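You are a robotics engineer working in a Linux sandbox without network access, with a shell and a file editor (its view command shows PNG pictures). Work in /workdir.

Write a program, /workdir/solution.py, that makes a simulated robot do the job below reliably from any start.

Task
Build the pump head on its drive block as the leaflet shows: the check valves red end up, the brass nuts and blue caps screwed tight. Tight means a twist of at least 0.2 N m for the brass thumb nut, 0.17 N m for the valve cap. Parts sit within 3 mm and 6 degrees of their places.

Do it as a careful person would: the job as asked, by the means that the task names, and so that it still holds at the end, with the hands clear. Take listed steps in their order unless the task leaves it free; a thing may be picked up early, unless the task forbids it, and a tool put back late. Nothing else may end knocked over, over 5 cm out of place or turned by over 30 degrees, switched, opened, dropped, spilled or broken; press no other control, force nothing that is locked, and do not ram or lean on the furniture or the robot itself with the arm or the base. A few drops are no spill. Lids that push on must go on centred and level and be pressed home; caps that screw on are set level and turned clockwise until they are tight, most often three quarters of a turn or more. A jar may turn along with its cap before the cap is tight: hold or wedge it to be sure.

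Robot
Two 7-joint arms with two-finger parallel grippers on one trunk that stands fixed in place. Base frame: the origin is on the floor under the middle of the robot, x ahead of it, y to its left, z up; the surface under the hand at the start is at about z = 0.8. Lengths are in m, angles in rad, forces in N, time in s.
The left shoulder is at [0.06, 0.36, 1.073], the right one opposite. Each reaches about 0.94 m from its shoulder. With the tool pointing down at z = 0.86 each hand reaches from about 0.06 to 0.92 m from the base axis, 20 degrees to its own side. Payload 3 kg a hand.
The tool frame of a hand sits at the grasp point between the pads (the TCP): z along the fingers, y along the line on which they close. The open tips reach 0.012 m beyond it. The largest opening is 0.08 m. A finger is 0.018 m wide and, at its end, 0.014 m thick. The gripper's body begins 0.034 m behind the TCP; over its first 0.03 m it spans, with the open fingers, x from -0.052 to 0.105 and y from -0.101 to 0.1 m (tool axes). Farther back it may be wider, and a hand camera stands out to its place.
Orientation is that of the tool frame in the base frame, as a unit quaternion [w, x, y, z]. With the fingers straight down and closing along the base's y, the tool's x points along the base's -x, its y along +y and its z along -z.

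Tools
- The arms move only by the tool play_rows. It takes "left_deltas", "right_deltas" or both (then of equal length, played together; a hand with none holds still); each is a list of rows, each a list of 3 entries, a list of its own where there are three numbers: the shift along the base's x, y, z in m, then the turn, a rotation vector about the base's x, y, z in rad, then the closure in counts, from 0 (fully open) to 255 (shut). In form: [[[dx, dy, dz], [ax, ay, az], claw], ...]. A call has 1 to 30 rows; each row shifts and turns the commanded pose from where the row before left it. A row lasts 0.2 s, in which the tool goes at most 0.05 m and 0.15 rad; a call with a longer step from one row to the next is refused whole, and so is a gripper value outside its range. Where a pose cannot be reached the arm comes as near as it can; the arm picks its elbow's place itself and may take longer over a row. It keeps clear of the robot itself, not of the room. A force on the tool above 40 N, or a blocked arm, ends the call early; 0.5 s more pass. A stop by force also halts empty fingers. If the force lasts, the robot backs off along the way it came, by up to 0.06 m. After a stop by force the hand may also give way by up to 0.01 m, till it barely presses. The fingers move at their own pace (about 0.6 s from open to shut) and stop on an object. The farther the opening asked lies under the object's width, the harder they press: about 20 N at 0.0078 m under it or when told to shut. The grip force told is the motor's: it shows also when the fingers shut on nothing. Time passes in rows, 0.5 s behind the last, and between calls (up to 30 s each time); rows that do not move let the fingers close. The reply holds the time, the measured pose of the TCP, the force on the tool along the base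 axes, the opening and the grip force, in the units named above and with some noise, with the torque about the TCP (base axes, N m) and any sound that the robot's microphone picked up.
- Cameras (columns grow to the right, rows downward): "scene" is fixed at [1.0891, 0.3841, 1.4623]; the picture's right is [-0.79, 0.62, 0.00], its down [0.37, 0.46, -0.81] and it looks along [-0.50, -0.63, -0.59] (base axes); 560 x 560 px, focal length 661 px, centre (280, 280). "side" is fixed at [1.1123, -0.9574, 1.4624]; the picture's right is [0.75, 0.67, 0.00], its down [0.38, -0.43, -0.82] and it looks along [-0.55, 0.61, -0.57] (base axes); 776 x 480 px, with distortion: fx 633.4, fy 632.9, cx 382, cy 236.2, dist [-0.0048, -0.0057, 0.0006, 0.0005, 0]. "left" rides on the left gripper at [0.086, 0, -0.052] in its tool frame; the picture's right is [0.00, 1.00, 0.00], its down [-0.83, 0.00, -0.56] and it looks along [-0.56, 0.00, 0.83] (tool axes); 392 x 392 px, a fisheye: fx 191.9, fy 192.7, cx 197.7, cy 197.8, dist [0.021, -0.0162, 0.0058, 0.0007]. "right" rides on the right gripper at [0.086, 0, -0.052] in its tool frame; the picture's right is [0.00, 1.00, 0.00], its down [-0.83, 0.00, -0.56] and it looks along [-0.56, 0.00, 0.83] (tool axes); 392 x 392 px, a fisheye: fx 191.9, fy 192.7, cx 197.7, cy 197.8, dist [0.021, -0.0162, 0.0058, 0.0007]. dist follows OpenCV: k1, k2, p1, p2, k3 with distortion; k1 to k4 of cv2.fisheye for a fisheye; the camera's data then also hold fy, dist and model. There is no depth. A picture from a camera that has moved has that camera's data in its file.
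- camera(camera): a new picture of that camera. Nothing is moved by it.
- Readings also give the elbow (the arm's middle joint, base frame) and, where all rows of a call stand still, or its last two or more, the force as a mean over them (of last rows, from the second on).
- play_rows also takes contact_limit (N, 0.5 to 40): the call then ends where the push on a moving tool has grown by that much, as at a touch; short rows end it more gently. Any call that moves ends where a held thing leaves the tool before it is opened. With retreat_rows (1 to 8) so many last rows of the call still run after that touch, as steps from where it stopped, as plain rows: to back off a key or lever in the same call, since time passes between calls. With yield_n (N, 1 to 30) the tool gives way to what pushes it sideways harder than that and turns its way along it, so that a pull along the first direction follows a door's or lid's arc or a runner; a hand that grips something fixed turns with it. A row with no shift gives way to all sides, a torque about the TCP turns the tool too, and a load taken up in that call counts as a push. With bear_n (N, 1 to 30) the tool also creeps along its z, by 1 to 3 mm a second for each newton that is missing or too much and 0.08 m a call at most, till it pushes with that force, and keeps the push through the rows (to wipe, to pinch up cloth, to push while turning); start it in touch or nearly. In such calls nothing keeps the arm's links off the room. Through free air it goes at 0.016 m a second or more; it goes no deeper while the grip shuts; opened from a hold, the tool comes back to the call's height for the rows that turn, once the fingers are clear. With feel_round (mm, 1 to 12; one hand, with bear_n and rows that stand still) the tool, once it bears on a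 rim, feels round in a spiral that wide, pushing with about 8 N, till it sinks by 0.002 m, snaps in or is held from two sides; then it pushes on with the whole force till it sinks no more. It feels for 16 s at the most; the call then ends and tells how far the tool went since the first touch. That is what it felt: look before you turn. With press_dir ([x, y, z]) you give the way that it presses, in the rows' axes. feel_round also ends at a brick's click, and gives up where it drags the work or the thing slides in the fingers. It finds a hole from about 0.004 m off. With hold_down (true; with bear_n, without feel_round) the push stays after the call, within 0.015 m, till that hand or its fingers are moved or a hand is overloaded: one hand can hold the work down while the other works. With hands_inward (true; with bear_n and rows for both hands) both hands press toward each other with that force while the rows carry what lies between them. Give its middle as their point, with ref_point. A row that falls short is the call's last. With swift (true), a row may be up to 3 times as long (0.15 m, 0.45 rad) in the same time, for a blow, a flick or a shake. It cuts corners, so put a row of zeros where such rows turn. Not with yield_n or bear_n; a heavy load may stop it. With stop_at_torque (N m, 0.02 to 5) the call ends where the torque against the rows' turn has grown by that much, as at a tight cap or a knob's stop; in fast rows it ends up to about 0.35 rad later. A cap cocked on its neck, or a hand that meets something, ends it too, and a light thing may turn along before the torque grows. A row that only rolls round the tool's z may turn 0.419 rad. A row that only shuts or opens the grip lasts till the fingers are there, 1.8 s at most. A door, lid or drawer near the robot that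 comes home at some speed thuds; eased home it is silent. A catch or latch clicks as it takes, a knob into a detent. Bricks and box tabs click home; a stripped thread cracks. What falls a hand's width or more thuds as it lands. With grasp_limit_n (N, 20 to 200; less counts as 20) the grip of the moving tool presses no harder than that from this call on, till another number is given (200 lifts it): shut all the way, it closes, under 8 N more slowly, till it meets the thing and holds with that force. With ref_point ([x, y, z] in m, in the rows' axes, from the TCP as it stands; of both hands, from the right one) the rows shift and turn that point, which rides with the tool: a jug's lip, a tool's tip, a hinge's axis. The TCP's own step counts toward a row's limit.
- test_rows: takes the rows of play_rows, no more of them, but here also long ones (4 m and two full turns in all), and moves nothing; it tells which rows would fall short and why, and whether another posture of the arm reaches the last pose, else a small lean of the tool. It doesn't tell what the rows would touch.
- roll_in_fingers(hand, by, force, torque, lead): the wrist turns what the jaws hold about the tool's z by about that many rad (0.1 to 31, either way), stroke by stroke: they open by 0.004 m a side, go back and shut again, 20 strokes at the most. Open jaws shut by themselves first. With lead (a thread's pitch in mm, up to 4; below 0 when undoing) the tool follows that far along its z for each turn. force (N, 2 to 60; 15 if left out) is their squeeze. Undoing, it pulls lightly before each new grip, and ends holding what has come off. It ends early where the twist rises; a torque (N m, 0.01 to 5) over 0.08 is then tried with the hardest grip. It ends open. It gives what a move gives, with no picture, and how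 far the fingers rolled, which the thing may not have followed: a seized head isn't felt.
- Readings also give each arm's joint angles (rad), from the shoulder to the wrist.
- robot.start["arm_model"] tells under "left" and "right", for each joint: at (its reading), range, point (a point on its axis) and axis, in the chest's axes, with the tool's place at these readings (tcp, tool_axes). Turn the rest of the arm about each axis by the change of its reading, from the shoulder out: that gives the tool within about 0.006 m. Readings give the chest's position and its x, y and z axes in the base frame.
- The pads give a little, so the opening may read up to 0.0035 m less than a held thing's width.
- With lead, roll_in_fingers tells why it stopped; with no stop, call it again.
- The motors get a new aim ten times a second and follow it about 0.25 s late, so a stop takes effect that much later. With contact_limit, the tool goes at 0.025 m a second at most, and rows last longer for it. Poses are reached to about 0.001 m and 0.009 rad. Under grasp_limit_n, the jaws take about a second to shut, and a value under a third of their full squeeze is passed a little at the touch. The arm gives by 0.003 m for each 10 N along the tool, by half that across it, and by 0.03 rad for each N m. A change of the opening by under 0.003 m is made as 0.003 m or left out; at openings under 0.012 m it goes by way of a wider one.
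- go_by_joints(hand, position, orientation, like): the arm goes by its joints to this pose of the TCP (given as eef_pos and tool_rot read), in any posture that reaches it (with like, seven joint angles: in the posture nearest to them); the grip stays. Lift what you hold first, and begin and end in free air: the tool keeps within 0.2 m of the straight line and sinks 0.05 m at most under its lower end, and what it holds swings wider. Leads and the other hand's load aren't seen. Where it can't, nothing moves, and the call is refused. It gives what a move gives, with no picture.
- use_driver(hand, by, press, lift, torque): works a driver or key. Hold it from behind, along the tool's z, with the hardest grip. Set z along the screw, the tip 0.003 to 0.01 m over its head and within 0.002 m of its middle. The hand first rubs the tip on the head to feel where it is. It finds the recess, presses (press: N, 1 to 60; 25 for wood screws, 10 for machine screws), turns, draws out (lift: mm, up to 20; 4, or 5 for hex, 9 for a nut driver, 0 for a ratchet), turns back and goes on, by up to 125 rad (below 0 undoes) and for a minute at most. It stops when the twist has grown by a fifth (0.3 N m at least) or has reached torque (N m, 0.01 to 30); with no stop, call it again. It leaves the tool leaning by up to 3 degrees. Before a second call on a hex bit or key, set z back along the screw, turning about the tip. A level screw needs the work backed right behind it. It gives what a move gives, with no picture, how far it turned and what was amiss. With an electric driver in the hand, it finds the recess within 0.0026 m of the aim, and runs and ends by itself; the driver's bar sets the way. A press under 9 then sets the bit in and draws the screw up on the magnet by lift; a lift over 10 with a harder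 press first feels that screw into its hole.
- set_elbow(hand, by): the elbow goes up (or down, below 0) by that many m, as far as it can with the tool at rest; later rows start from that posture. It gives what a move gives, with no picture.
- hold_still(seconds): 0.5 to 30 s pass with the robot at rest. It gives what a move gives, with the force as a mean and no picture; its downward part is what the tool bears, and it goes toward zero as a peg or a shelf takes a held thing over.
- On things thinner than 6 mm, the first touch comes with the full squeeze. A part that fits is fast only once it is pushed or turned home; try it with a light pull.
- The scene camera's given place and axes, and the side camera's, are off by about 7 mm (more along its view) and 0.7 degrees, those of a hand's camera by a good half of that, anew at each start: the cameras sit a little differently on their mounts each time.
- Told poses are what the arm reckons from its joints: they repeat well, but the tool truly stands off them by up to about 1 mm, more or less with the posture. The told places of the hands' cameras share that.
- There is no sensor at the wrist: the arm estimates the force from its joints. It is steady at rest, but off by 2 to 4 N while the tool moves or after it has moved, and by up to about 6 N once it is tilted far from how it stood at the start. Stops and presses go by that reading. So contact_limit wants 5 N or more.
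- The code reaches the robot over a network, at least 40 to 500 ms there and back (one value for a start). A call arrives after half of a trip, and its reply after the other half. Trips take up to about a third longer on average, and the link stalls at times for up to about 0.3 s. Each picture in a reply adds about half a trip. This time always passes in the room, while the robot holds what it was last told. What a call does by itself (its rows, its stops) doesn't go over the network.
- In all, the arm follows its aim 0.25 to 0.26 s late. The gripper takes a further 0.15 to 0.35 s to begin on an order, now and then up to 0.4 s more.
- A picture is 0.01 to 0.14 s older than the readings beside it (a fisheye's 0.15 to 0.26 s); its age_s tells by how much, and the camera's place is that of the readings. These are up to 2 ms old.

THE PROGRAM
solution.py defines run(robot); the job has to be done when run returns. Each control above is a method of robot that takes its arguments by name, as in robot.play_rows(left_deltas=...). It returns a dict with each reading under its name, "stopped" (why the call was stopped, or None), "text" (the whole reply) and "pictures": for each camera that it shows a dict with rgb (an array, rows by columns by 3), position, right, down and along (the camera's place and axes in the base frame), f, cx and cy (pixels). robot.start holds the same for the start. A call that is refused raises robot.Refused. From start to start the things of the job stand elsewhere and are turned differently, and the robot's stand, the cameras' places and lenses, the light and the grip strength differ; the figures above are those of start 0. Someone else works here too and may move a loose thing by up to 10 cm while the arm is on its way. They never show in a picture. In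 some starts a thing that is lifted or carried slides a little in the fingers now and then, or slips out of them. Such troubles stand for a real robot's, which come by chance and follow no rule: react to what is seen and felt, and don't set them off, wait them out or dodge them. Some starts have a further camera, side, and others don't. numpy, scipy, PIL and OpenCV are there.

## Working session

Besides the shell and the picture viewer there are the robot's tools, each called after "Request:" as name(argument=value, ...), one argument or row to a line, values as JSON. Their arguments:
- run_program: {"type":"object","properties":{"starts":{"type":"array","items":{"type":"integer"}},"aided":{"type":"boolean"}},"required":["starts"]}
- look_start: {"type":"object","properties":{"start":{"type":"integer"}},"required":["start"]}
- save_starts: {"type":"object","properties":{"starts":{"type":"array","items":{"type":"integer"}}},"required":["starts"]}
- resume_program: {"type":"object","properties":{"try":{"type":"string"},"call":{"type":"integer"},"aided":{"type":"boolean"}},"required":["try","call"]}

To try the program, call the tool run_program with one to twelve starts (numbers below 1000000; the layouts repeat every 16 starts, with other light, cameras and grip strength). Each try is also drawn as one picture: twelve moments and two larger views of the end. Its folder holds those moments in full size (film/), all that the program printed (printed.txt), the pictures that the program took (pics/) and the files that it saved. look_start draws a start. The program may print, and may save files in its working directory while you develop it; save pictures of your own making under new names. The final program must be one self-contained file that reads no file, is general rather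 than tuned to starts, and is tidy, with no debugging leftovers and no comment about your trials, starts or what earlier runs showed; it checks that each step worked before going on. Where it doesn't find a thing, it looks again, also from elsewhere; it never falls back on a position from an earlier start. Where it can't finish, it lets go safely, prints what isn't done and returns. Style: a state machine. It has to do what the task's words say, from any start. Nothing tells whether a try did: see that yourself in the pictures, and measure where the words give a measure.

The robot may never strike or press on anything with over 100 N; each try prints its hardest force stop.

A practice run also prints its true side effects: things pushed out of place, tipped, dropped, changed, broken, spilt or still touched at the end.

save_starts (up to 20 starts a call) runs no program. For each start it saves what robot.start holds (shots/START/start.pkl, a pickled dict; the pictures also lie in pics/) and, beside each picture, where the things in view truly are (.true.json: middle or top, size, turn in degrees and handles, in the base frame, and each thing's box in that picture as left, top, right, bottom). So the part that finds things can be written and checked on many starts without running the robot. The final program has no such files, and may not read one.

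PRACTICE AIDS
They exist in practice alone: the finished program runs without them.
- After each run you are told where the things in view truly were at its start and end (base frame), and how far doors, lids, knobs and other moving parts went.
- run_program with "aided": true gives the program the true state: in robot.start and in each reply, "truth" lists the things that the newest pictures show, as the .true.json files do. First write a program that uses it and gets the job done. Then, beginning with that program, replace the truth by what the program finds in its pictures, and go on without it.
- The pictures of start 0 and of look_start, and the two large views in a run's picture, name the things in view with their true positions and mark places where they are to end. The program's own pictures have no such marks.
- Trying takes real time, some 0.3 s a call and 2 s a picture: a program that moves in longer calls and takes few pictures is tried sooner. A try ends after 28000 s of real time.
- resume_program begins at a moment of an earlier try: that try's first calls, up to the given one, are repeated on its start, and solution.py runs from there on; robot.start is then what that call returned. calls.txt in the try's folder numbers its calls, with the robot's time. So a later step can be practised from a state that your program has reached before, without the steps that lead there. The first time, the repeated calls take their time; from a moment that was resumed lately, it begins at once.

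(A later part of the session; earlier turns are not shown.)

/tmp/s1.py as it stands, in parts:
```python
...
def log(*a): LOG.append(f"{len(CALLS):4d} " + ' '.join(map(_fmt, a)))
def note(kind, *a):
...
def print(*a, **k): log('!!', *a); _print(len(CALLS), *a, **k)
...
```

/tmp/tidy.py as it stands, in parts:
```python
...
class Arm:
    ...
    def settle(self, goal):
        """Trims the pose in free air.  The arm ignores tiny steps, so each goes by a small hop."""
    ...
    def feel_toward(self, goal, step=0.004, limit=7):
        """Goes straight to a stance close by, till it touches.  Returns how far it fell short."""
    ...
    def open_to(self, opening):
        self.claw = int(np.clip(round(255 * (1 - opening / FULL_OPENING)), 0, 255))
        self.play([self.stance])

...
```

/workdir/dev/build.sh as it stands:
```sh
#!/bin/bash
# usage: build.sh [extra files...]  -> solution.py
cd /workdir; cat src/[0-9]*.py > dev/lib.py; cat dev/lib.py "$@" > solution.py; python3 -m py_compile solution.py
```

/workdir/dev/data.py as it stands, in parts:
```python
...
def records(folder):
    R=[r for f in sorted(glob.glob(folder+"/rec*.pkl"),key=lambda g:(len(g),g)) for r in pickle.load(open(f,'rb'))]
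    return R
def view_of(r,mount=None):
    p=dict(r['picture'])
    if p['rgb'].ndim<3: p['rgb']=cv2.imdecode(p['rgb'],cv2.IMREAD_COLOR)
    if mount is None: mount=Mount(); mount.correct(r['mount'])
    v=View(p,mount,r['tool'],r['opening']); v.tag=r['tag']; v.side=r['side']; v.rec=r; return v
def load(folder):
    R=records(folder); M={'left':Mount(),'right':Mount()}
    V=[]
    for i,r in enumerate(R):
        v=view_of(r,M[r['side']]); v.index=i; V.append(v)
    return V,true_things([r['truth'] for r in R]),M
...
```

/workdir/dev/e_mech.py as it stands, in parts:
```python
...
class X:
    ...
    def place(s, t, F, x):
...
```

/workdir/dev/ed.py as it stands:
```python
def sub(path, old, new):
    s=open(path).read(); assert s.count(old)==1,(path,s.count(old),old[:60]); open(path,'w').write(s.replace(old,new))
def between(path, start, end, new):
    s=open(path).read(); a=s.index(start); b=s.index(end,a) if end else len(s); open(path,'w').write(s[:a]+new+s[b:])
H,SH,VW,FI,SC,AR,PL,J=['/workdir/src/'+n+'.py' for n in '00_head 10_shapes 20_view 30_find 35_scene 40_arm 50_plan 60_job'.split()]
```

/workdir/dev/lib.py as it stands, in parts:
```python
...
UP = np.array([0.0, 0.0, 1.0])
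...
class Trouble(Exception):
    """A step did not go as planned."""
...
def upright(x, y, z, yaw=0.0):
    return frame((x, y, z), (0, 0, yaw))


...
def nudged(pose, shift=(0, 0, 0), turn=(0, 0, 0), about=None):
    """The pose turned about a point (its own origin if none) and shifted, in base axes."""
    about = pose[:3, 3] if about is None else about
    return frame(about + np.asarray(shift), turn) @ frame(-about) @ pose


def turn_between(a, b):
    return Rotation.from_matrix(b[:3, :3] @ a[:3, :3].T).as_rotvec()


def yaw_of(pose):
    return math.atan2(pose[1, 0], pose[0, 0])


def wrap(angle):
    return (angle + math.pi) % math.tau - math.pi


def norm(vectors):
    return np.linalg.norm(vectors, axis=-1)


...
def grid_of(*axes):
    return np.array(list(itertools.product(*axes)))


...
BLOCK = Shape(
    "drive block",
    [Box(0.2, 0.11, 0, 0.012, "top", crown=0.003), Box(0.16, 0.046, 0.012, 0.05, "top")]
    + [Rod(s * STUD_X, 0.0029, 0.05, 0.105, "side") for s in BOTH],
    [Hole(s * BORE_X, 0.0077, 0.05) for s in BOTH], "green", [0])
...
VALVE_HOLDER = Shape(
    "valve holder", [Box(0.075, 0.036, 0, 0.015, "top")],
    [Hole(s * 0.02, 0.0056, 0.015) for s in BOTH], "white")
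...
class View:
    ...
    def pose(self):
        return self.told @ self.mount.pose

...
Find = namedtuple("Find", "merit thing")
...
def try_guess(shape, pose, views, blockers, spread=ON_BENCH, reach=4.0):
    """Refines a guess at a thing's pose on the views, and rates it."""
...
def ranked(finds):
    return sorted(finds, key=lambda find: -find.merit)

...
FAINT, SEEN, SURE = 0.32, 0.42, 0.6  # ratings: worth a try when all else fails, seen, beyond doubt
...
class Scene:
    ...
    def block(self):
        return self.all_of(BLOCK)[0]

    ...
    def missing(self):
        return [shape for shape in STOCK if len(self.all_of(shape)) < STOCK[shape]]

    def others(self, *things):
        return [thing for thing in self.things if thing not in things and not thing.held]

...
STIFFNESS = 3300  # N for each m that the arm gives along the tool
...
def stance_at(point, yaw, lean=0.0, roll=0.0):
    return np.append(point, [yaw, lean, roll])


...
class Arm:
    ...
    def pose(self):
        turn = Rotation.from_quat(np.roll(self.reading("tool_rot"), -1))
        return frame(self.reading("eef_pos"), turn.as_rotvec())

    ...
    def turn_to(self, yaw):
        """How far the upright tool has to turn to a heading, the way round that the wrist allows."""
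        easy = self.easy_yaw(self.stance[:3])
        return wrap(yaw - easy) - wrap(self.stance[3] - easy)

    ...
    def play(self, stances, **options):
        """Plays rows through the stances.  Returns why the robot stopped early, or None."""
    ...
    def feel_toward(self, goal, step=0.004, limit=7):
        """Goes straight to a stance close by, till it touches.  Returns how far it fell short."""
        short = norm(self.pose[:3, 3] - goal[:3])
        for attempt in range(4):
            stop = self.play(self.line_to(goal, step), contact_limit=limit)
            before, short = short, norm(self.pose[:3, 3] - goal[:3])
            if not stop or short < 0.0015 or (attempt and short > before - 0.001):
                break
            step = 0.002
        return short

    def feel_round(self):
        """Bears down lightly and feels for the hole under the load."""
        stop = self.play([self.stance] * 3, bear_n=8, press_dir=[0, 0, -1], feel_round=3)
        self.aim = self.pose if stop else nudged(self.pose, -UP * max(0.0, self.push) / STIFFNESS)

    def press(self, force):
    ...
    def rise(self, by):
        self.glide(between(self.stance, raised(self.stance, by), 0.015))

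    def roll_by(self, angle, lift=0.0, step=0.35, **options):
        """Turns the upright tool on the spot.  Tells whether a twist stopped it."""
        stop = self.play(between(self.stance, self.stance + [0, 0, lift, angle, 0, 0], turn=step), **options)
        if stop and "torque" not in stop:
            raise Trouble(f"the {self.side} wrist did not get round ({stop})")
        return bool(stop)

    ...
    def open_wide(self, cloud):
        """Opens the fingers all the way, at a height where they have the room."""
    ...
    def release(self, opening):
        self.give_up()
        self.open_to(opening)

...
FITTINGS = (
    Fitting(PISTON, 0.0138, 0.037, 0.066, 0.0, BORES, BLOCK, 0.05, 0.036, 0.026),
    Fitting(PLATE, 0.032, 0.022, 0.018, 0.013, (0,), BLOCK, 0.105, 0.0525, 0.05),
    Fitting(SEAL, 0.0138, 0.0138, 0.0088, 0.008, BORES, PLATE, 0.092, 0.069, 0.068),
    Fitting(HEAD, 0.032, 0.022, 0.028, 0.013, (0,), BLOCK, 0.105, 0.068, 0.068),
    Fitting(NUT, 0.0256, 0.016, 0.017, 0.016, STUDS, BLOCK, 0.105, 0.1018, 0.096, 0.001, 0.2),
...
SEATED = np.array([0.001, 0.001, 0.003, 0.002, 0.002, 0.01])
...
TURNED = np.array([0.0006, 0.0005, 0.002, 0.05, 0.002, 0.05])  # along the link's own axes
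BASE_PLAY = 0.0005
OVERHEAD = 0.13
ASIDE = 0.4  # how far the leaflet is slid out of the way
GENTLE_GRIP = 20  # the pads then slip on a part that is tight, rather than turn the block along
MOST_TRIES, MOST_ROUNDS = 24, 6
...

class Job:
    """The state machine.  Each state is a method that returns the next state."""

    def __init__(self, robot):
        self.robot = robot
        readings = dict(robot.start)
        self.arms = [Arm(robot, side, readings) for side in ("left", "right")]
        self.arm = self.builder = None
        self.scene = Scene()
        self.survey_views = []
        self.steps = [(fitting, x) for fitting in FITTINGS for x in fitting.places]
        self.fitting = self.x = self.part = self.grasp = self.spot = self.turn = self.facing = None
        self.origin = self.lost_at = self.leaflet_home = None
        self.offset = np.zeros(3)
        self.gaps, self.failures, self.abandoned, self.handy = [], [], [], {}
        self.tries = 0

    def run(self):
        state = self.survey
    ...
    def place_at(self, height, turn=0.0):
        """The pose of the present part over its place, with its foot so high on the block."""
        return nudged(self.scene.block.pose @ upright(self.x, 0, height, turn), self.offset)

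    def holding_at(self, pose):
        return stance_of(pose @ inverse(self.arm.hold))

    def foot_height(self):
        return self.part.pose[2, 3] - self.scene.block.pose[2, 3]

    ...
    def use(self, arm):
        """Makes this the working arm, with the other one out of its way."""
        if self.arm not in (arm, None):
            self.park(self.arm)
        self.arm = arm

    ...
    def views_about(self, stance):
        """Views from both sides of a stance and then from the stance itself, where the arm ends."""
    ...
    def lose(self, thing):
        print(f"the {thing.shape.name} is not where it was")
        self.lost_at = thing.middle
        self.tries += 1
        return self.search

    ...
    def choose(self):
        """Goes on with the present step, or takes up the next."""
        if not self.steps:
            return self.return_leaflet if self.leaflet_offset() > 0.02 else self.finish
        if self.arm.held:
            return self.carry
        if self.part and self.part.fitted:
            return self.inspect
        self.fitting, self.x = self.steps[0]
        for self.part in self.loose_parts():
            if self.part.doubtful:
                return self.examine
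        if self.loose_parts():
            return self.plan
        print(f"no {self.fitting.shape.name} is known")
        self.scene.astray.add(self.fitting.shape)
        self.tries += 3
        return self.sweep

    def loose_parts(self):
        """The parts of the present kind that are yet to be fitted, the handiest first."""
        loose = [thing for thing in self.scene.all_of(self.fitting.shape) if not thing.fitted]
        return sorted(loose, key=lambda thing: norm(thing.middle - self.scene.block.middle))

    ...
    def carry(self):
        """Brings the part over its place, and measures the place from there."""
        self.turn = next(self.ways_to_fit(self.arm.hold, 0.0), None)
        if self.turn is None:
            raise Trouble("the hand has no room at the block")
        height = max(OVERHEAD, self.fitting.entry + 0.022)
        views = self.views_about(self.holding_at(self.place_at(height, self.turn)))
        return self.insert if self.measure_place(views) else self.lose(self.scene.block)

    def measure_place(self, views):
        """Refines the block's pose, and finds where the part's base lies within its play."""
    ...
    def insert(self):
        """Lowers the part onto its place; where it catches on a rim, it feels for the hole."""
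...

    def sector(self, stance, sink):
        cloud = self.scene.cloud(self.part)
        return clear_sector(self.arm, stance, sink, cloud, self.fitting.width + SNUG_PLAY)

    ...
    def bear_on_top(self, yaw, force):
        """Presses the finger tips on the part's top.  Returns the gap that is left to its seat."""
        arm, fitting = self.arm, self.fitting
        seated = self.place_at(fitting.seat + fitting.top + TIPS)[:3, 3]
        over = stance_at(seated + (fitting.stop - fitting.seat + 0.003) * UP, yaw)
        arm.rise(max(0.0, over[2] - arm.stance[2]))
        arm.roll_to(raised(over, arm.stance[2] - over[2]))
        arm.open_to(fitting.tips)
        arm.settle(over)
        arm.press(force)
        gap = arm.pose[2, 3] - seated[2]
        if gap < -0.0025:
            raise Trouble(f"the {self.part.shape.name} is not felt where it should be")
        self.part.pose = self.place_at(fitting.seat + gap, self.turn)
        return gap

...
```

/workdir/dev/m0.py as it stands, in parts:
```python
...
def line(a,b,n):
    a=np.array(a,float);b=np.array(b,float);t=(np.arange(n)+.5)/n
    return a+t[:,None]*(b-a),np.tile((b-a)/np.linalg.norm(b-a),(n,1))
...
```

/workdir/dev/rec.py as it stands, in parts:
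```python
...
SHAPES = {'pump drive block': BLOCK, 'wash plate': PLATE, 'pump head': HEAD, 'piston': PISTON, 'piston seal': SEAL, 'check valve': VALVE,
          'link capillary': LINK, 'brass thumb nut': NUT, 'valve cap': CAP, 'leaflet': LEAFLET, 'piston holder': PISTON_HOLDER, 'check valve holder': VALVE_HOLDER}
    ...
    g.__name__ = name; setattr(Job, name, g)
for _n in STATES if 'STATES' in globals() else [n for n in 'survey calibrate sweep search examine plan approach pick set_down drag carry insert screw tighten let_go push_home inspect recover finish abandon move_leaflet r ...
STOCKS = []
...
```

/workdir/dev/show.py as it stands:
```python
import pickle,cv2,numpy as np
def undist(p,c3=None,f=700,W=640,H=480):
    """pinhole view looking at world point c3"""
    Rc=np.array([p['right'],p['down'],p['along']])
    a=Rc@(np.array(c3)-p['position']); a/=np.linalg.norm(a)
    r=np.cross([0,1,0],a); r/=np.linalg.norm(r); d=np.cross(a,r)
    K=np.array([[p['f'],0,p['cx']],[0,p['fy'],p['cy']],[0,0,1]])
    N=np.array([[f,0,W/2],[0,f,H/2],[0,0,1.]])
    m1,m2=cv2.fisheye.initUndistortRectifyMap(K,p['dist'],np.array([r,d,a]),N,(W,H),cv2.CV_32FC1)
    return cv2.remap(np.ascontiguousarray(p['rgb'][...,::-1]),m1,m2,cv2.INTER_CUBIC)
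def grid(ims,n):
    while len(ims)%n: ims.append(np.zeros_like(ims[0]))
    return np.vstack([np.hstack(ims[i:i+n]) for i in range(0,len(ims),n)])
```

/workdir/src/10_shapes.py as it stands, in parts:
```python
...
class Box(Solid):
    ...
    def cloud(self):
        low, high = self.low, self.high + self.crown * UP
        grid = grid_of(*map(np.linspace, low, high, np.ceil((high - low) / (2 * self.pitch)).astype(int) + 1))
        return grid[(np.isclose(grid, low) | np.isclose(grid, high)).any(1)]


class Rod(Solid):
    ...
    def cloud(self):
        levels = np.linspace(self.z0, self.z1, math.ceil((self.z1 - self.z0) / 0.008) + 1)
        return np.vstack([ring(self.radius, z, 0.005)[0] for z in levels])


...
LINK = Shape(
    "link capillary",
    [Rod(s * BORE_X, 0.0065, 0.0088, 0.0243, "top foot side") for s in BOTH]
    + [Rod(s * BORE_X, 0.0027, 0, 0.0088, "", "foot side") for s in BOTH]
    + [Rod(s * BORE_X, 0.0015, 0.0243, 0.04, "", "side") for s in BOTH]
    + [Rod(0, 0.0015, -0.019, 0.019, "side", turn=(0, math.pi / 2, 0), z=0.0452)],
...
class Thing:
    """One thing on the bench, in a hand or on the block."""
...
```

```bash
cd /workdir && cat > /tmp/fr.py <<'E'
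import sys,glob,pickle,re,collections,numpy as np
out=collections.defaultdict(list)
for d in sorted(glob.glob('runs/0[234]*_start*')):
    try: C=pickle.load(open(d+'/calls.pkl','rb')); L=open(d+'/log.txt').read()
    except Exception as e: continue
    felt={int(m.group(1)):m.group(2) for m in re.finditer(r'(\d+)   felt ([\d.]+)',L)}
    ins={int(m.group(1)):m.group(2) for m in re.finditer(r'(\d+)   insert ([\d.]+)',L)}
    for i,c in enumerate(C):
        if c['args'].get('feel_round'):
            out[c['held'][0] if c['held'] else None].append((d[5:],i,ins.get(i),felt.get(i+1),(c['reply']['stopped'] or '')[30:110]))
for k,v in out.items():
    print(k)
    for r in v: print('   ',*r)
E
timeout 500 python /tmp/fr.py | cut -c1-150 | head -120
```

```text
brass thumb nut
    024_start15 404 0.1015 0.1014  it sank and bears again, or is held from two sides; the commanded pose is now t
    024_start15 630 0.1021 0.1018  it sank and bears again, or is held from two sides; the commanded pose is now t
    025_start0 329 0.1021 0.1021  it sank and bears again, or is held from two sides; the commanded pose is now t
    025_start0 452 0.1023 0.0989  it sank and bears again, or is held from two sides; the commanded pose is now t
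    025_start2 377 0.1022 0.1022  it sank and bears again, or is held from two sides; the commanded pose is now t
    025_start2 497 0.1021 0.1021  it sank and bears again, or is held from two sides; the commanded pose is now t
    025_start7 328 0.1021 0.1020  it sank and bears again, or is held from two sides; the commanded pose is now t
    025_start7 448 0.1020 0.1013  it sank and bears again, or is held from two sides; the commanded pose is now t
    029_start62 585 0.1026 0.1023 
    029_start63 723 0.1025 0.1024  it sank and bears again, or is held from two sides; the commanded pose is now t
    033_start67 562 0.1025 0.1024  it sank and bears again, or is held from two sides; the commanded pose is now t
    033_start68 593 0.1028 0.1022  it sank and bears again, or is held from two sides; the commanded pose is now t
    041_start129 682 0.1025 0.1022  it sank and bears again, or is held from two sides; the commanded pose is now t
    042_start151 553 0.1028 0.1023  it sank and bears again, or is held from two sides; the commanded pose is now t
    042_start153 408 0.1040 0.1040  it sank and bears again, or is held from two sides; the commanded pose is now t
    042_start153 409 None 0.1039  it sank and bears again, or is held from two sides; the commanded pose is now t
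    042_start153 410 None 0.1038  it sank and bears again, or is held from two sides; the commanded pose is now t
    042_start153 411 None 0.1037  it sank and bears again, or is held from two sides; the commanded pose is now t
    042_start153 686 0.1033 0.1031  it sank and bears again, or is held from two sides; the commanded pose is now t
valve cap
    025_start0 759 0.1085 0.1083  it sank and bears again, or is held from two sides; the commanded pose is now t
    025_start0 851 0.1084 0.1083  it sank and bears again, or is held from two sides; the commanded pose is now t
    025_start2 693 0.1083 0.1083  it sank and bears again, or is held from two sides; the commanded pose is now t
    025_start2 785 0.1097 0.1091  it sank and bears again, or is held from two sides; the commanded pose is now t
    025_start7 690 0.1085 0.1085  it sank and bears again, or is held from two sides; the commanded pose is now t
    025_start7 783 0.1085 0.1085  it sank and bears again, or is held from two sides; the commanded pose is now t
    026_start6 956 0.1097 0.1097 it sank and bears again, or is held from two sides; the commanded pose is now th
    029_start62 924 0.1092 0.1091  it sank and bears again, or is held from two sides; the commanded pose is now t
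    033_start64 787 0.1093 0.1090  it sank and bears again, or is held from two sides; the commanded pose is now t
    033_start67 1151 0.1095 0.1085 
    033_start71 995 0.1096 0.1094  it sank and bears again, or is held from two sides; the commanded pose is now t
    033_start76 1122 0.1091 0.1088  it sank and bears again, or is held from two sides; the commanded pose is now t
    041_start133 1101 0.1094 0.1093  it sank and bears again, or is held from two sides; the commanded pose is now t
    041_start139 1082 0.1091 0.1087 
    041_start139 1235 0.1092 0.1091  it sank and bears again, or is held from two sides; the commanded pose is now t
    041_start140 1142 0.1097 0.1096  it sank and bears again, or is held from two sides; the commanded pose is now t
    041_start143 1098 0.1097 0.1096  it sank and bears again, or is held from two sides; the commanded pose is now t
    042_start144 995 0.1102 0.1100  it sank and bears again, or is held from two sides; the commanded pose is now t
    042_start149 1175 0.1094 0.1079  it sank and bears again, or is held from two sides; the commanded pose is now t
    042_start151 905 0.1108 0.1108  it sank and bears again, or is held from two sides; the commanded pose is now t
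    042_start151 906 None 0.1106  it sank and bears again, or is held from two sides; the commanded pose is now t
    042_start151 907 None 0.1105  it sank and bears again, or is held from two sides; the commanded pose is now t
    042_start151 908 None 0.1104  it sank and bears again, or is held from two sides; the commanded pose is now t
pump head
    029_start55 301 0.1021 0.0680  it sank and bears again, or is held from two sides; the commanded pose is now t
    042_start144 308 0.0757 0.0672  it sank and bears again, or is held from two sides; the commanded pose is now t
link capillary
    029_start57 1270 0.1288 0.1221  it sank and bears again, or is held from two sides; the commanded pose is now t
    029_start60 1288 0.1297 0.1284 
    033_start67 1481 0.1312 0.1274 
    033_start67 1626 0.1302 0.1281  it sank and bears again, or is held from two sides; the commanded pose is now t
check valve
    041_start141 910 0.1080 0.0966  it sank and bears again, or is held from two sides; the commanded pose is now t
    042_start149 892 0.1090 0.1013  it sank and bears again, or is held from two sides; the commanded pose is now t
    042_start149 893 None 0.0965  it sank and bears again, or is held from two sides; the commanded pose is now t
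    042_start154 900 0.1082 0.0967  it sank and bears again, or is held from two sides; the commanded pose is now t
```

```bash
cd /workdir && cat dev/ed.py dev/data.py dev/replan.py | head -120
```

```text
def sub(path, old, new):
    s=open(path).read(); assert s.count(old)==1,(path,s.count(old),old[:60]); open(path,'w').write(s.replace(old,new))
def between(path, start, end, new):
    s=open(path).read(); a=s.index(start); b=s.index(end,a) if end else len(s); open(path,'w').write(s[:a]+new+s[b:])
H,SH,VW,FI,SC,AR,PL,J=['/workdir/src/'+n+'.py' for n in '00_head 10_shapes 20_view 30_find 35_scene 40_arm 50_plan 60_job'.split()]
import sys,pickle,glob,json,cv2,numpy as np,math
sys.path.insert(0,'/workdir/dev')
from lib import *
from show import grid
import lib; lib.note=lambda *a: None
np.set_printoptions(precision=4,suppress=True,linewidth=170)
SHAPES = {'pump drive block': BLOCK, 'wash plate': PLATE, 'pump head': HEAD, 'piston': PISTON, 'piston seal': SEAL, 'check valve': VALVE,
          'link capillary': LINK, 'brass thumb nut': NUT, 'valve cap': CAP, 'leaflet': LEAFLET, 'piston holder': PISTON_HOLDER, 'check valve holder': VALVE_HOLDER}
def true_things(lists):
    out = {}
    for L in lists:
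        for t in L or []:
            if t['name'] in SHAPES:
                out[(t['name'], round(t['centre'][0], 2), round(t['centre'][1], 2))] = Thing(SHAPES[t['name']], upright(*t['centre'][:2], t['foot_top_z'][0], math.radians(t['yaw'])))
    return list(out.values())
def records(folder):
    R=[r for f in sorted(glob.glob(folder+"/rec*.pkl"),key=lambda g:(len(g),g)) for r in pickle.load(open(f,'rb'))]
    return R
def view_of(r,mount=None):
    p=dict(r['picture'])
    if p['rgb'].ndim<3: p['rgb']=cv2.imdecode(p['rgb'],cv2.IMREAD_COLOR)
    if mount is None: mount=Mount(); mount.correct(r['mount'])
    v=View(p,mount,r['tool'],r['opening']); v.tag=r['tag']; v.side=r['side']; v.rec=r; return v
def load(folder):
    R=records(folder); M={'left':Mount(),'right':Mount()}
    V=[]
    for i,r in enumerate(R):
        v=view_of(r,M[r['side']]); v.index=i; V.append(v)
    return V,true_things([r['truth'] for r in R]),M
def bgr(v): return np.clip((v.picture.pixels*v.picture.gains)[...,::-1],0,255).astype(np.uint8).copy()
def draw(v,things,k=1,col=(0,0,255),im=None):
    if im is None: im=cv2.resize(bgr(v),None,fx=k,fy=k,interpolation=cv2.INTER_CUBIC)
    for t in things:
        P=apply(t.pose,t.shape.outline(apply(inverse(t.pose),v.eye))[0]); P=P[v.shows(P)]
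        for u in (v.project(P)+.5)*k-.5: cv2.circle(im,(int(round(u[0]*4)),int(round(u[1]*4))),2,col,-1,shift=2)
    return im
def crop(v,things,centre,half=50,k=4,**kw):
    u=v.project(centre); x,y=[int(np.clip(c-half,0,392-2*half)) for c in u]
    return draw(v,things,k,**kw)[y*k:(y+2*half)*k,x*k:(x+2*half)*k]
def calibrated(folder):
    V,T,M=load(folder); B=[t for t in T if t.shape is BLOCK][0]
    for side in M:
        b=Thing(BLOCK,B.pose.copy()); vs=[v for v in V if v.side==side and v.tag=='cal']; others=[t for t in T if t is not B]
        fit([b],vs,reach=9,blockers=others,calibrate=True); fit([b],vs,reach=3,blockers=others,calibrate=True)
    return V,T,M
FOLDERS=[f[:-8] for f in sorted(glob.glob('/workdir/runs/00[789]_start*/rec.pkl'))]
"""replays a recorded plan moment: replan.py RUN CALL"""
import sys,pickle; sys.path.insert(0,'/workdir/dev')
from plans import *
np.set_printoptions(precision=3,suppress=True,linewidth=200)
def moment(run,call):
    P=[p for p in pickle.load(open(f'/workdir/runs/{run}/moments.pkl','rb'))[1] if p['call']<=call][-1]
    j=setup(int(run.split('start')[1])); sh={s.name:s for s in S.SHAPES.values()}; sh['valve holder']=S.VALVE_HOLDER
    j.scene.things=[]
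    for n,pose,fitted,held,d in P['things']:
        t=S.Thing(sh[n],pose); t.fitted=fitted; j.scene.things.append(t)
    j.builder=j.arm=[a for a in j.arms if a.side==P['builder']][0]; j.arms[0].readings.update(P['readings'])
    j.fitting=[f for f in S.FITTINGS if f.shape.name==P['fitting']][0]; j.x=P['x']; j.part=j.loose_parts()[0]
    return j
if __name__=='__main__':
    j=moment(sys.argv[1],int(sys.argv[2])); p=j.part; cloud=j.scene.cloud(); print(p.middle,p.tilt,p.leans)
    for arm in j.arms:
        for m in (S.ROOMY,S.SNUG,S.SKEW):
            G=list(S.grasps(arm,p,j.fitting,S.SLANTS if p.tilt<.05 else S.LEANING,m)); F=[g for g in G if S.is_free(g,cloud,m.gap)]
            print(arm.side,m.gap,len(G),'reach',sum(arm.spare_reach(g.stance)>0 for g in G),'free',len(F),'layable',[sum(S.way_to_lay(p.shape,g,t) is not None for g in F) for t in S.no_worse(p)],[g.stance for g in F[:2]])
    t=time.time(); print(j.plan().__name__,time.time()-t)
```

```bash
cd /workdir && export OMP_NUM_THREADS=1 && cat > /tmp/e1.py <<'E'
import sys; sys.path.insert(0,'/workdir/dev')
from ed import *
sub(AR,'''        """Bears down lightly and feels for the hole under the load."""
        stop = self.play([self.stance] * 3, bear_n=8, press_dir=[0, 0, -1], feel_round=3)
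        self.aim = self.pose if stop else nudged(self.pose, -UP * max(0.0, self.push) / STIFFNESS)
''','''        """Bears down lightly and feels for the hole under the load.  Tells whether it felt one."""
        stop = self.play([self.stance] * 3, bear_n=8, press_dir=[0, 0, -1], feel_round=3)
        self.aim = self.pose if stop else nudged(self.pose, -UP * max(0.0, self.push) / STIFFNESS)
        return "held from two sides" in (stop or "")
''')
between(J,"        for attempt in range(4):\n            if self.foot_height() < fitting.stop","    def sector(self",'''        allowance = 0.0007 if fitting.pitch else 0.0018
        for attempt in itertools.count():
            if self.foot_height() < fitting.stop + allowance:
                return self.let_go
            # Rubbed round on top of the caps, the link would swing in the fingers.
            if attempt == 4 or (fitting.shape is LINK and self.foot_height() > fitting.entry - 0.0008):
                raise Trouble(f"the {self.part.shape.name} does not go in")
            allowance = UNSEEN_SLIDE if arm.feel_round() else 0.0018
            note("felt", self.foot_height(), arm.push)

    def let_go(self):
        """Leaves the part on its place; a threaded one gets a first turn, so that it takes hold."""
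        arm, fitting, part = self.arm, self.fitting, self.part
        if fitting.pitch:
            low, _ = self.sector(arm.stance, 0.0)
            arm.roll_by(np.clip(arm.turn_to(low), -1.2, 0))
            self.facing = arm.stance[3]
        arm.release(fitting.width + 0.009)
        part.pose, part.fitted = self.place_at(fitting.stop, self.turn), True
        part.fast = not fitting.pitch and part.shape is not LINK
        return self.inspect

    def views_of_place(self):
        """Views of the present place by the builder, with its hand empty."""
        self.use(self.builder)
        self.arm.rise(0.03)
        self.arm.open_wide(self.scene.cloud())
        over = self.place_at(self.fitting.seat + self.fitting.grip + 0.05)[:3, 3]
        return self.views_about(stance_at(over, self.facing))

    def inspect(self):
        """Checks by sight how the part sits at its place, and whether it has to go further down."""
        fitting, part, views = self.fitting, self.part, self.views_of_place()
        if not self.measure_place(views):
            return self.lose(self.scene.block)
        seat = self.place_at(fitting.seat, self.turn)
        merit, found = find_placed(fitting, seat, views, self.scene.others(part))
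        note("seated", merit, (found.pose - seat)[:3, 3], views)
        if merit < SEEN:
            part.pose, part.fitted = found.pose, False
            return self.lose(part)
        proud = (found.pose - seat)[2, 3]
        if (proud > 0.002 or not part.fast) and len(self.gaps) < MOST_ROUNDS:
            part.pose = nudged(seat, proud * UP)
            return self.screw if fitting.pitch else self.push_home
        if proud > 0.003:
            raise Trouble(f"the {part.shape.name} does not go down to its seat")
        part.pose = nudged(seat, -self.offset)
        self.steps.pop(0)
        self.part, self.failures, self.tries, self.was_carried = None, [], 0, False
        return self.choose

    def review(self):
        """Looks whether a part that was lost on its way has come down on its place."""
        self.was_carried = False
        seat = self.place_at(self.fitting.seat, self.turn)
        merit, found = find_placed(self.fitting, seat, self.views_of_place(), self.scene.others())
        note("review", merit, found)
        if merit > SURE:
            found.fitted, self.part = True, found
            self.scene.things.append(found)
        return self.choose

''')
sub(J,'''        height = max(OVERHEAD, self.fitting.entry + 0.022)
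        views = self.views_about(self.holding_at(self.place_at(height, self.turn)))
        return self.insert if self.measure_place(views) else self.lose(self.scene.block)
''','''        pose = self.place_at(max(OVERHEAD, self.fitting.entry + 0.022), self.turn)
        stance = self.holding_at(pose)
        askew = 0.0 if self.part.shape.is_round else wrap(4 * (stance[3] - yaw_of(pose))) / 4
        self.facing, self.gaps, self.was_carried = stance[3] - askew, [], True
        return self.insert if self.measure_place(self.views_about(stance)) else self.lose(self.scene.block)
''')
sub(J,'''        self.fitting, self.x = self.steps[0]
        for self.part in self.loose_parts():
            if self.part.doubtful:
                return self.examine
''','''        self.fitting, self.x = self.steps[0]
        for self.part in self.loose_parts():
            if self.part.doubtful:
                return self.examine
        if self.was_carried and self.fitting.shape in self.scene.missing():
            return self.review
''')
sub(J,"        self.tries = 0\n\n    def run","        self.tries, self.was_carried = 0, False\n\n    def run")
sub(J,'''class Job:
''','''def find_placed(fitting, seat, views, blockers):
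    """The best find of a part on its place: seated, or anywhere on the way down to its seat."""
    finds = [Find(0.0, Thing(fitting.shape, seat))]
    for by, turn in grid_of(np.arange(0, fitting.entry - fitting.seat - 0.002, 0.0025),
                            (0, -0.13, 0.13) if fitting.shape is LINK else (0,)):
        merit, found = try_guess(fitting.shape, nudged(seat, by * UP, turn * UP), views, blockers, SEATED, 5.0)
        *aside, proud = (found.pose - seat)[:3, 3]
        finds.append(Find(merit, found))
    return ranked(finds)[0]


class Job:
''')
E
python /tmp/e1.py; sed -n 1,60p dev/inhand.py; grep -n "class Thing" -A48 src/10_shapes.py
```

```text
"""true jumps of held things relative to the tool"""
import sys,os; sys.path.insert(0,'/workdir/dev')
from data import *
names={v.name:k for k,v in SHAPES.items()}
tot={}
for f in sorted(glob.glob('/workdir/runs/0*/calls.pkl')):
    run=f.split('/')[-2]
    if run[:3]<(sys.argv[1] if len(sys.argv)>1 else '026'): continue
    C=pickle.load(open(f,'rb')); prev=None
    for i,c in enumerate(C):
        if not c['held'] or c['tag'] not in('pick','carry','set_down','insert'): prev=None; continue
        nm=c['held'][0]; T=[t for t in c['reply'].get('truth') or [] if t['name']==names[nm]]
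        if not T: continue
        shape=SHAPES[names[nm]]; bel=c['pose']@c['held'][1]; mid=apply(bel,shape.middle)
        t=min(T,key=lambda t:norm(np.subtract(t['centre'],mid)))
        if norm(np.subtract(t['centre'],mid))>.03: prev=None; continue
        if c['args'].get('contact_limit') or c['args'].get('bear_n'): prev=None; continue
        loc=apply(inverse(c['pose']),t['centre']); st=stance_of(c['pose'])
        dy=math.degrees(wrap(math.radians(t['yaw'])-st[3])); tl=t['tilt']
        cur=(loc,dy,tl,st[4],st[5])
        if prev is None: tot[nm]=tot.get(nm,0)+1
        if prev is not None and abs(prev[3]-cur[3])<.03 and abs(prev[4]-cur[4])<.03:
            d=(loc-prev[0])*1e3; a=(dy-prev[1]+180)%360-180
            if norm(d)>1.6 or abs(a)>2.2 or abs(tl-prev[2])>2:
                print(run,i,c['tag'],nm,'d',d.round(1),'yaw',round(a),'tilt',prev[2],tl,'w',c['reply'].get(c['side']+'_grip_width'))
        prev=cur
print(tot)
225:class Thing:
226-    """One thing on the bench, in a hand or on the block."""
227-
228-    def __init__(self, shape, pose):
229-        self.shape, self.pose = shape, pose
230-        self.doubtful = self.held = self.fitted = self.fast = False
231-
232-    @property
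233-    def middle(self):
234-        return apply(self.pose, self.shape.middle)
235-
236-    @property
237-    def floor(self):
238-        return self.cloud()[:, 2].min()
239-
240-    @property
241-    def tilt(self):
242-        return math.acos(np.clip(self.pose[2, 2], -1, 1))
243-
244-    @property
245-    def is_on_end(self):
246-        return not self.shape.is_round and abs(self.pose[2, 0]) > 0.995
247-
248-    @property
249-    def leans(self):
250-        """Whether it would not stay as it is on a bare top."""
251-        pitch = 0.0 if self.shape.is_round or self.is_on_end else abs(self.pose[2, 0])
252-        return max(pitch, min(abs(self.tilt - tilt) for tilt in self.shape.tilts)) > 0.1
253-
254-    def cloud(self):
255-        return apply(self.pose, self.shape.cloud)
256-
257-    def resting(self, tilt):
258-        """The same thing where it is, turned the shortest way to a tilt and set on the bench."""
259-        hinge = np.cross(UP, self.pose[:3, 2])
260-        yaw = math.atan2(hinge[1], hinge[0]) if tilt == LYING else yaw_of(self.pose)
261-        pitch = -math.copysign(LYING, self.pose[2, 0]) * self.is_on_end
262-        return Thing(self.shape, upright(*self.middle[:2], BENCH, yaw) @ self.shape.laid(tilt, pitch))
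263-
264-    def contains(self, points, grown=0.0):
265-        local = apply(inverse(self.pose), points)
266-        return self.shape.hides(local, local + 0.0001, grown).any()
267-
268-    def hides(self, points, eye, grown=0.0005):
269-        sight = unit(points - eye)
270-        if norm(np.cross(sight, self.middle - eye)).min(initial=1.0) > self.shape.radius:
271-            return np.zeros(len(points), bool)
272-        into = inverse(self.pose)
273-        return self.shape.hides(apply(into, points), apply(into, eye), grown)
```

```bash
cd /workdir && export OMP_NUM_THREADS=1 && cat > /tmp/e1.py <<'E'
import sys; sys.path.insert(0,'/workdir/dev')
from ed import *
between(J,"def find_placed(","class Job:",'''def find_placed(fitting, seat, views, blockers):
    """The best find of a part on its way down to its seat, or on it; rated 0 if it is out of line."""
    guesses = grid_of(np.arange(0, fitting.entry - fitting.seat - 0.002, 0.0025),
                      (0, -0.13, 0.13) if fitting.shape is LINK else (0,))
    merit, found = ranked(try_guess(fitting.shape, nudged(seat, by * UP, turn * UP), views, blockers, SEATED, 5.0)
                          for by, turn in guesses)[0]
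    *aside, proud = (found.pose - seat)[:3, 3]
    in_line = norm(aside) < 0.003 and proud > -0.002 and norm(turn_between(seat, found.pose)) < 0.06
    return Find(merit * in_line, found)


''')
sub(J,"BASE_PLAY = 0.0005\n","BASE_PLAY = 0.0005\nUNSEEN_SLIDE = 0.0035  # how far a part may have slid down in the fingers without it showing\n")
sub(J,'''        over = stance_at(seated + (fitting.stop - fitting.seat + 0.003) * UP, yaw)
''','''        over = stance_at(seated + (max(fitting.stop, self.foot_height()) - fitting.seat + 0.003) * UP, yaw)
''')
E
python /tmp/e1.py; sed -i 's/return_leaflet review stand_up/return_leaflet review/' dev/rec.py; dev/build.sh dev/rec.py
cat > dev/placed.py <<'E'
"""find_placed on recorded inspect views: the part just fitted, and the next (empty) place"""
import sys,re,time; sys.path.insert(0,'/workdir/dev')
from data import *
import lib as S
sh={s.name:s for s in SHAPES.values()}; sh['valve holder']=VALVE_HOLDER
steps=[(f,x) for f in FITTINGS for x in f.places]
for run in sys.argv[1:]:
    R=records('/workdir/runs/'+run); P=pickle.load(open(f'/workdir/runs/{run}/moments.pkl','rb'))[1]
    L=open(f'/workdir/runs/{run}/log.txt').read().splitlines(); print(run)
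    for l in L:
        m=re.match(r'\s*(\d+)\s+seated ([\d.]+) \[(.*?)\] \[(.*?)\]',l)
        if not m: continue
        call=int(m.group(1)); nxt=[p for p in P if p['call']==call]
        if not nxt: continue
        p=nxt[0]; things=[Thing(sh[n],pose) for n,pose,*_ in p['things']]; block=[t for t in things if t.shape is BLOCK][0]
        views=[view_of(R[int(i)]) for i in re.findall(r'#(\d+)',m.group(4))]
        k=len(steps)-p['steps']; out=[]
        for f,x in steps[k-1:k+1]:
            seat=block.pose@upright(x,0,f.seat); t0=time.time()
            merit,found=find_placed(f,seat,views,[t for t in things if norm(t.pose[:3,3]-seat[:3,3])>.002 or t.shape is not f.shape])
            out.append(f"{f.shape.name.split()[-1]:7s} {merit:.2f} z{(found.pose-seat)[2,3]*1e3:5.1f} {time.time()-t0:.1f}s")
        print(f"  was {float(m.group(2)):.2f} z{float(m.group(3).split()[2])*1e3:5.1f} |",' | empty: '.join(out),flush=True)
E
timeout 550 python dev/placed.py 042_start144 042_start150 042_start153 042_start155
```

```text
042_start144
  was 0.69 z -0.2 | piston  0.68 z -0.2 0.3s | empty: piston  0.12 z 21.6 0.3s
  was 0.70 z -0.2 | piston  0.67 z -0.2 0.3s | empty: plate   0.10 z 50.7 1.3s
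  was 0.83 z  0.7 | plate   0.83 z  0.7 1.3s | empty: seal    0.00 z -3.3 0.3s
  was 0.79 z  0.8 | seal    0.79 z  0.8 0.3s | empty: seal    0.05 z  6.8 0.3s
  was 0.82 z  1.0 | seal    0.82 z  1.1 0.3s | empty: head    0.13 z  9.5 0.8s
  was 0.73 z  0.2 | head    0.73 z  0.5 0.8s | empty: nut     0.12 z  4.1 0.1s
  was 0.76 z -0.1 | nut     0.76 z -0.1 0.1s | empty: nut     0.00 z -2.2 0.1s
  was 0.78 z -0.0 | nut     0.78 z -0.0 0.1s | empty: valve   0.11 z 12.5 0.1s
  was 0.76 z  0.3 | valve   0.76 z  0.4 0.2s | empty: valve   0.07 z -1.0 0.2s
  was 0.79 z  0.1 | valve   0.79 z  0.3 0.2s | empty: cap     0.00 z -3.9 0.3s
  was 0.79 z  0.2 | cap     0.80 z  0.3 0.3s | empty: cap     0.04 z 12.4 0.2s
  was 0.81 z  0.2 | cap     0.81 z  0.2 0.3s | empty: capillary 0.00 z  4.5 0.5s
042_start150
  was 0.68 z  0.1 | piston  0.67 z  0.1 0.3s | empty: piston  0.00 z -5.1 0.3s
  was 0.69 z  0.0 | piston  0.68 z  0.0 0.3s | empty: plate   0.06 z  7.4 1.2s
  was 0.82 z  1.0 | plate   0.82 z  1.0 1.2s | empty: seal    0.00 z  1.2 0.3s
  was 0.81 z  1.1 | seal    0.81 z  1.2 0.3s | empty: seal    0.06 z  9.8 0.3s
  was 0.81 z  0.7 | seal    0.81 z  0.7 0.3s | empty: head    0.16 z -0.3 0.8s
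  was 0.73 z  0.3 | head    0.73 z  0.3 0.8s | empty: nut     0.01 z  6.4 0.1s
  was 0.78 z  0.1 | nut     0.78 z  0.1 0.1s | empty: nut     0.03 z  4.6 0.0s
  was 0.80 z -0.1 | nut     0.80 z -0.1 0.1s | empty: valve   0.02 z  7.2 0.2s
  was 0.77 z  0.3 | valve   0.78 z  0.2 0.2s | empty: valve   0.00 z -5.0 0.2s
  was 0.75 z  0.4 | valve   0.78 z  0.4 0.2s | empty: cap     0.16 z  8.0 0.3s
  was 0.80 z -0.0 | cap     0.80 z -0.1 0.3s | empty: cap     0.00 z  4.2 0.3s
  was 0.81 z  0.4 | cap     0.80 z  0.3 0.3s | empty: capillary 0.00 z  7.0 0.6s
042_start153
  was 0.67 z  0.2 | piston  0.66 z  0.1 0.3s | empty: piston  0.20 z 19.0 0.3s
  was 0.67 z -0.5 | piston  0.67 z -0.6 0.3s | empty: plate   0.08 z 21.3 1.3s
  was 0.84 z  0.7 | plate   0.84 z  0.7 1.3s | empty: seal    0.00 z -4.1 0.4s
  was 0.83 z  0.9 | seal    0.82 z  0.9 0.4s | empty: seal    0.06 z  8.7 0.3s
  was 0.79 z  1.0 | seal    0.78 z  1.0 0.3s | empty: head    0.00 z -3.3 0.9s
  was 0.77 z  0.5 | head    0.77 z  0.5 0.9s | empty: nut     0.09 z  1.6 0.1s
  was 0.78 z  0.1 | nut     0.77 z  0.2 0.1s | empty: nut     0.00 z -1.0 0.1s
  was 0.75 z  0.3 | nut     0.75 z  0.2 0.1s | empty: valve   0.05 z -1.0 0.1s
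  was 0.76 z  0.7 | valve   0.76 z  0.8 0.2s | empty: valve   0.06 z -1.1 0.2s
  was 0.79 z  0.3 | valve   0.77 z  0.3 0.2s | empty: cap     0.02 z  8.3 0.3s
  was 0.80 z  0.3 | cap     0.80 z  0.4 0.3s | empty: cap     0.00 z 14.5 0.3s
  was 0.80 z  0.3 | cap     0.79 z  0.3 0.3s | empty: capillary 0.00 z  7.6 0.5s
042_start155
  was 0.66 z -1.0 | piston  0.66 z -0.9 0.3s | empty: piston  0.16 z 12.0 0.3s
  was 0.63 z -0.5 | piston  0.62 z -0.5 0.3s | empty: plate   0.04 z 21.1 1.4s
  was 0.81 z  0.6 | plate   0.81 z  0.7 1.4s | empty: seal    0.05 z  1.1 0.4s
  was 0.74 z  0.1 | seal    0.74 z  0.2 0.4s | empty: seal    0.00 z  1.6 0.3s
  was 0.80 z  0.1 | seal    0.79 z  0.2 0.4s | empty: head    0.11 z 15.0 0.9s
  was 0.73 z  0.2 | head    0.73 z  0.2 0.9s | empty: nut     0.09 z  2.2 0.1s
  was 0.77 z -0.5 | nut     0.76 z -0.6 0.1s | empty: nut     0.00 z -1.9 0.1s
  was 0.75 z -0.4 | nut     0.75 z -0.4 0.1s | empty: valve   0.05 z 13.6 0.1s
  was 0.74 z -0.3 | valve   0.77 z -0.4 0.2s | empty: valve   0.07 z  0.6 0.2s
  was 0.76 z  0.1 | valve   0.74 z  0.0 0.2s | empty: cap     0.01 z 13.9 0.3s
  was 0.79 z -0.2 | cap     0.78 z -0.1 0.3s | empty: cap     0.03 z 12.1 0.3s
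  was 0.79 z -0.1 | cap     0.78 z  0.0 0.3s | empty: capillary 0.00 z  6.4 0.6s
```

```bash
cd /workdir && export OMP_NUM_THREADS=1 && cat > /tmp/e1.py <<'E'
import sys; sys.path.insert(0,'/workdir/dev')
from ed import *
sub(J,'''        seat = self.place_at(self.fitting.seat, self.turn)
        merit, found = find_placed(self.fitting, seat, self.views_of_place(), self.scene.others())
        note("review", merit, found)
        if merit > SURE:
''','''        fitting, views = self.fitting, self.views_of_place()
        if not self.measure_place(views):
            return self.lose(self.scene.block)
        merit, found = find_placed(fitting, self.place_at(fitting.seat, self.turn), views, self.scene.others())
        note("review", merit, found)
        if merit > SEEN:
''')
E
python /tmp/e1.py; cat > dev/atplace.py <<'E'


# practice only: lets go of each kind of part once, just as it enters its place
_insert, _done = Job.insert, set()
def insert(self):
    f = self.fitting
    if f.shape in _done: return _insert(self)
    _done.add(f.shape)
    over = self.holding_at(self.place_at(f.entry + 0.004, self.turn))
    self.arm.feel_toward(over, 0.005); self.arm.settle(over)
    self.arm.feel_toward(self.holding_at(self.place_at(f.entry - 0.002, self.turn)), 0.003)
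    print('DROPPING', f.shape.name)
    self.arm.open_to(f.width + 0.009)
    return _insert(self)
Job.insert = insert
E
dev/build.sh dev/rec.py dev/atplace.py; python dev/final.py /tmp/tidy.py
```

```text
2538 lines; long: []
unused: []
```

Request:
run_program(
  starts=[151,150],
  aided=true,
)

```text
start 151: the program ran to its end; ended at 1488 s after 940 calls; force stops 0; side effects: none; picture: runs/043_start151/film.png
truly, at the start (base frame, m): pump drive block middle [0.727, -0.25, 0.852], turned -166.0 degrees; wash plate middle [0.639, -0.625, 0.809], turned -154.0 degrees; pump head middle [0.676, -0.466, 0.821], turned 58.0 degrees; piston middle [0.543, -0.051, 0.839], turned 93.0 degrees; piston seal middle [0.609, 0.004, 0.804], turned 15.0 degrees; check valve middle [0.595, -0.101, 0.812], turned 44.0 degrees; piston middle [0.541, -0.006, 0.839], turned 93.0 degrees; piston seal middle [0.58, -0.154, 0.804], turned -80.0 degrees; check valve middle [0.906, -0.088, 0.812], turned 130.0 degrees; link capillary middle [0.751, -0.024, 0.823], turned 4.0 degrees; brass thumb nut middle [0.573, -0.194, 0.808], turned -108.0 degrees; valve cap middle [0.401, 0.033, 0.813], turned 47.0 degrees; brass thumb nut middle [0.748, -0.068, 0.808], turned 147.0 degrees; valve cap middle [0.632, 0.057, 0.813], turned -30.0 degrees; leaflet middle [0.44, -0.523, 0.933], turned 90.0 degrees; piston holder middle [0.539, 0.024, 0.81], turned 93.0 degrees
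truly, at the end (base frame, m): pump drive block middle [0.727, -0.25, 0.852], turned -166.0 degrees; wash plate middle [0.639, -0.625, 0.809], turned -154.0 degrees; pump head middle [0.676, -0.466, 0.821], turned 58.0 degrees; piston middle [0.703, -0.256, 0.859], turned 71.0 degrees; piston seal middle [0.609, 0.004, 0.804], turned 15.0 degrees; check valve middle [0.595, -0.101, 0.812], turned 44.0 degrees; piston middle [0.78, -0.359, 0.833], turned 120.0 degrees; piston seal middle [0.58, -0.154, 0.804], turned -80.0 degrees; check valve middle [0.906, -0.088, 0.812], turned 130.0 degrees; link capillary middle [0.751, -0.024, 0.823], turned 4.0 degrees; brass thumb nut middle [0.573, -0.194, 0.808], turned -108.0 degrees; valve cap middle [0.401, 0.033, 0.813], turned 47.0 degrees; brass thumb nut middle [0.748, -0.068, 0.808], turned 147.0 degrees; valve cap middle [0.632, 0.057, 0.813], turned -30.0 degrees; leaflet middle [0.44, -0.523, 0.933], turned 90.0 degrees
124 DROPPING piston
124 insert: the piston has left the fingers
550 insert: something is in the way over the block
592 insert: something is in the way over the block
635 insert: something is in the way over the block
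675 insert: something is in the way over the block
683 not done: a piston is not fitted; a piston is not fitted; a wash plate is not fitted; a piston seal is not fitted; a piston seal is not fitted; a pump head is not fitted; a brass thumb nut is not fitted; a brass thumb nut is not fitted; a check valve is not fitted; a check valve is not fitted; a valve cap is not fitted; a valve cap is not fitted; a link capillary is not fitted

start 150: the program ran to its end; ended at 1623 s after 971 calls; force stops 0; side effects: none; picture: runs/043_start150/film.png
truly, at the start (base frame, m): pump drive block middle [0.724, 0.131, 0.852], turned -90.0 degrees; wash plate middle [0.763, 0.415, 0.809], turned 8.0 degrees; pump head middle [0.596, 0.345, 0.821], turned -115.0 degrees; piston middle [0.779, -0.049, 0.839], turned -90.0 degrees; piston seal middle [0.565, -0.164, 0.804], turned -60.0 degrees; check valve middle [0.58, 0.094, 0.812], turned 138.0 degrees; piston middle [0.779, -0.094, 0.839], turned -90.0 degrees; piston seal middle [0.859, -0.193, 0.804], turned -153.0 degrees; check valve middle [0.633, -0.269, 0.812], turned -57.0 degrees; link capillary middle [0.531, -0.091, 0.823], turned 158.0 degrees; brass thumb nut middle [0.448, 0.083, 0.808], turned 107.0 degrees; valve cap middle [0.816, 0.046, 0.813], turned 86.0 degrees; brass thumb nut middle [0.513, 0.136, 0.808], turned 174.0 degrees; valve cap middle [0.531, 0.046, 0.813], turned 118.0 degrees; check valve holder middle [0.7, -0.06, 0.807], turned -90.0 degrees; piston holder middle [0.779, -0.124, 0.81], turned -90.0 degrees
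truly, at the end (base frame, m): pump drive block middle [0.724, 0.131, 0.852], turned -90.0 degrees; wash plate middle [0.763, 0.415, 0.809], turned 8.0 degrees; pump head middle [0.596, 0.345, 0.821], turned -115.0 degrees; piston middle [0.724, 0.107, 0.859], turned -78.0 degrees; piston seal middle [0.565, -0.164, 0.804], turned -60.0 degrees; check valve middle [0.58, 0.094, 0.812], turned 138.0 degrees; piston middle [0.779, -0.094, 0.839], turned -90.0 degrees; piston seal middle [0.859, -0.193, 0.804], turned -153.0 degrees; check valve middle [0.633, -0.269, 0.812], turned -57.0 degrees; link capillary middle [0.531, -0.091, 0.823], turned 158.0 degrees; brass thumb nut middle [0.448, 0.083, 0.808], turned 107.0 degrees; valve cap middle [0.816, 0.046, 0.813], turned 86.0 degrees; brass thumb nut middle [0.513, 0.136, 0.808], turned 174.0 degrees; valve cap middle [0.531, 0.046, 0.813], turned 118.0 degrees
119 DROPPING piston
119 insert: the piston has left the fingers
690 not done: a piston is not fitted; a piston is not fitted; a wash plate is not fitted; a piston seal is not fitted; a piston seal is not fitted; a pump head is not fitted; a brass thumb nut is not fitted; a brass thumb nut is not fitted; a check valve is not fitted; a check valve is not fitted; a valve cap is not fitted; a valve cap is not fitted; a link capillary is not fitted
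```

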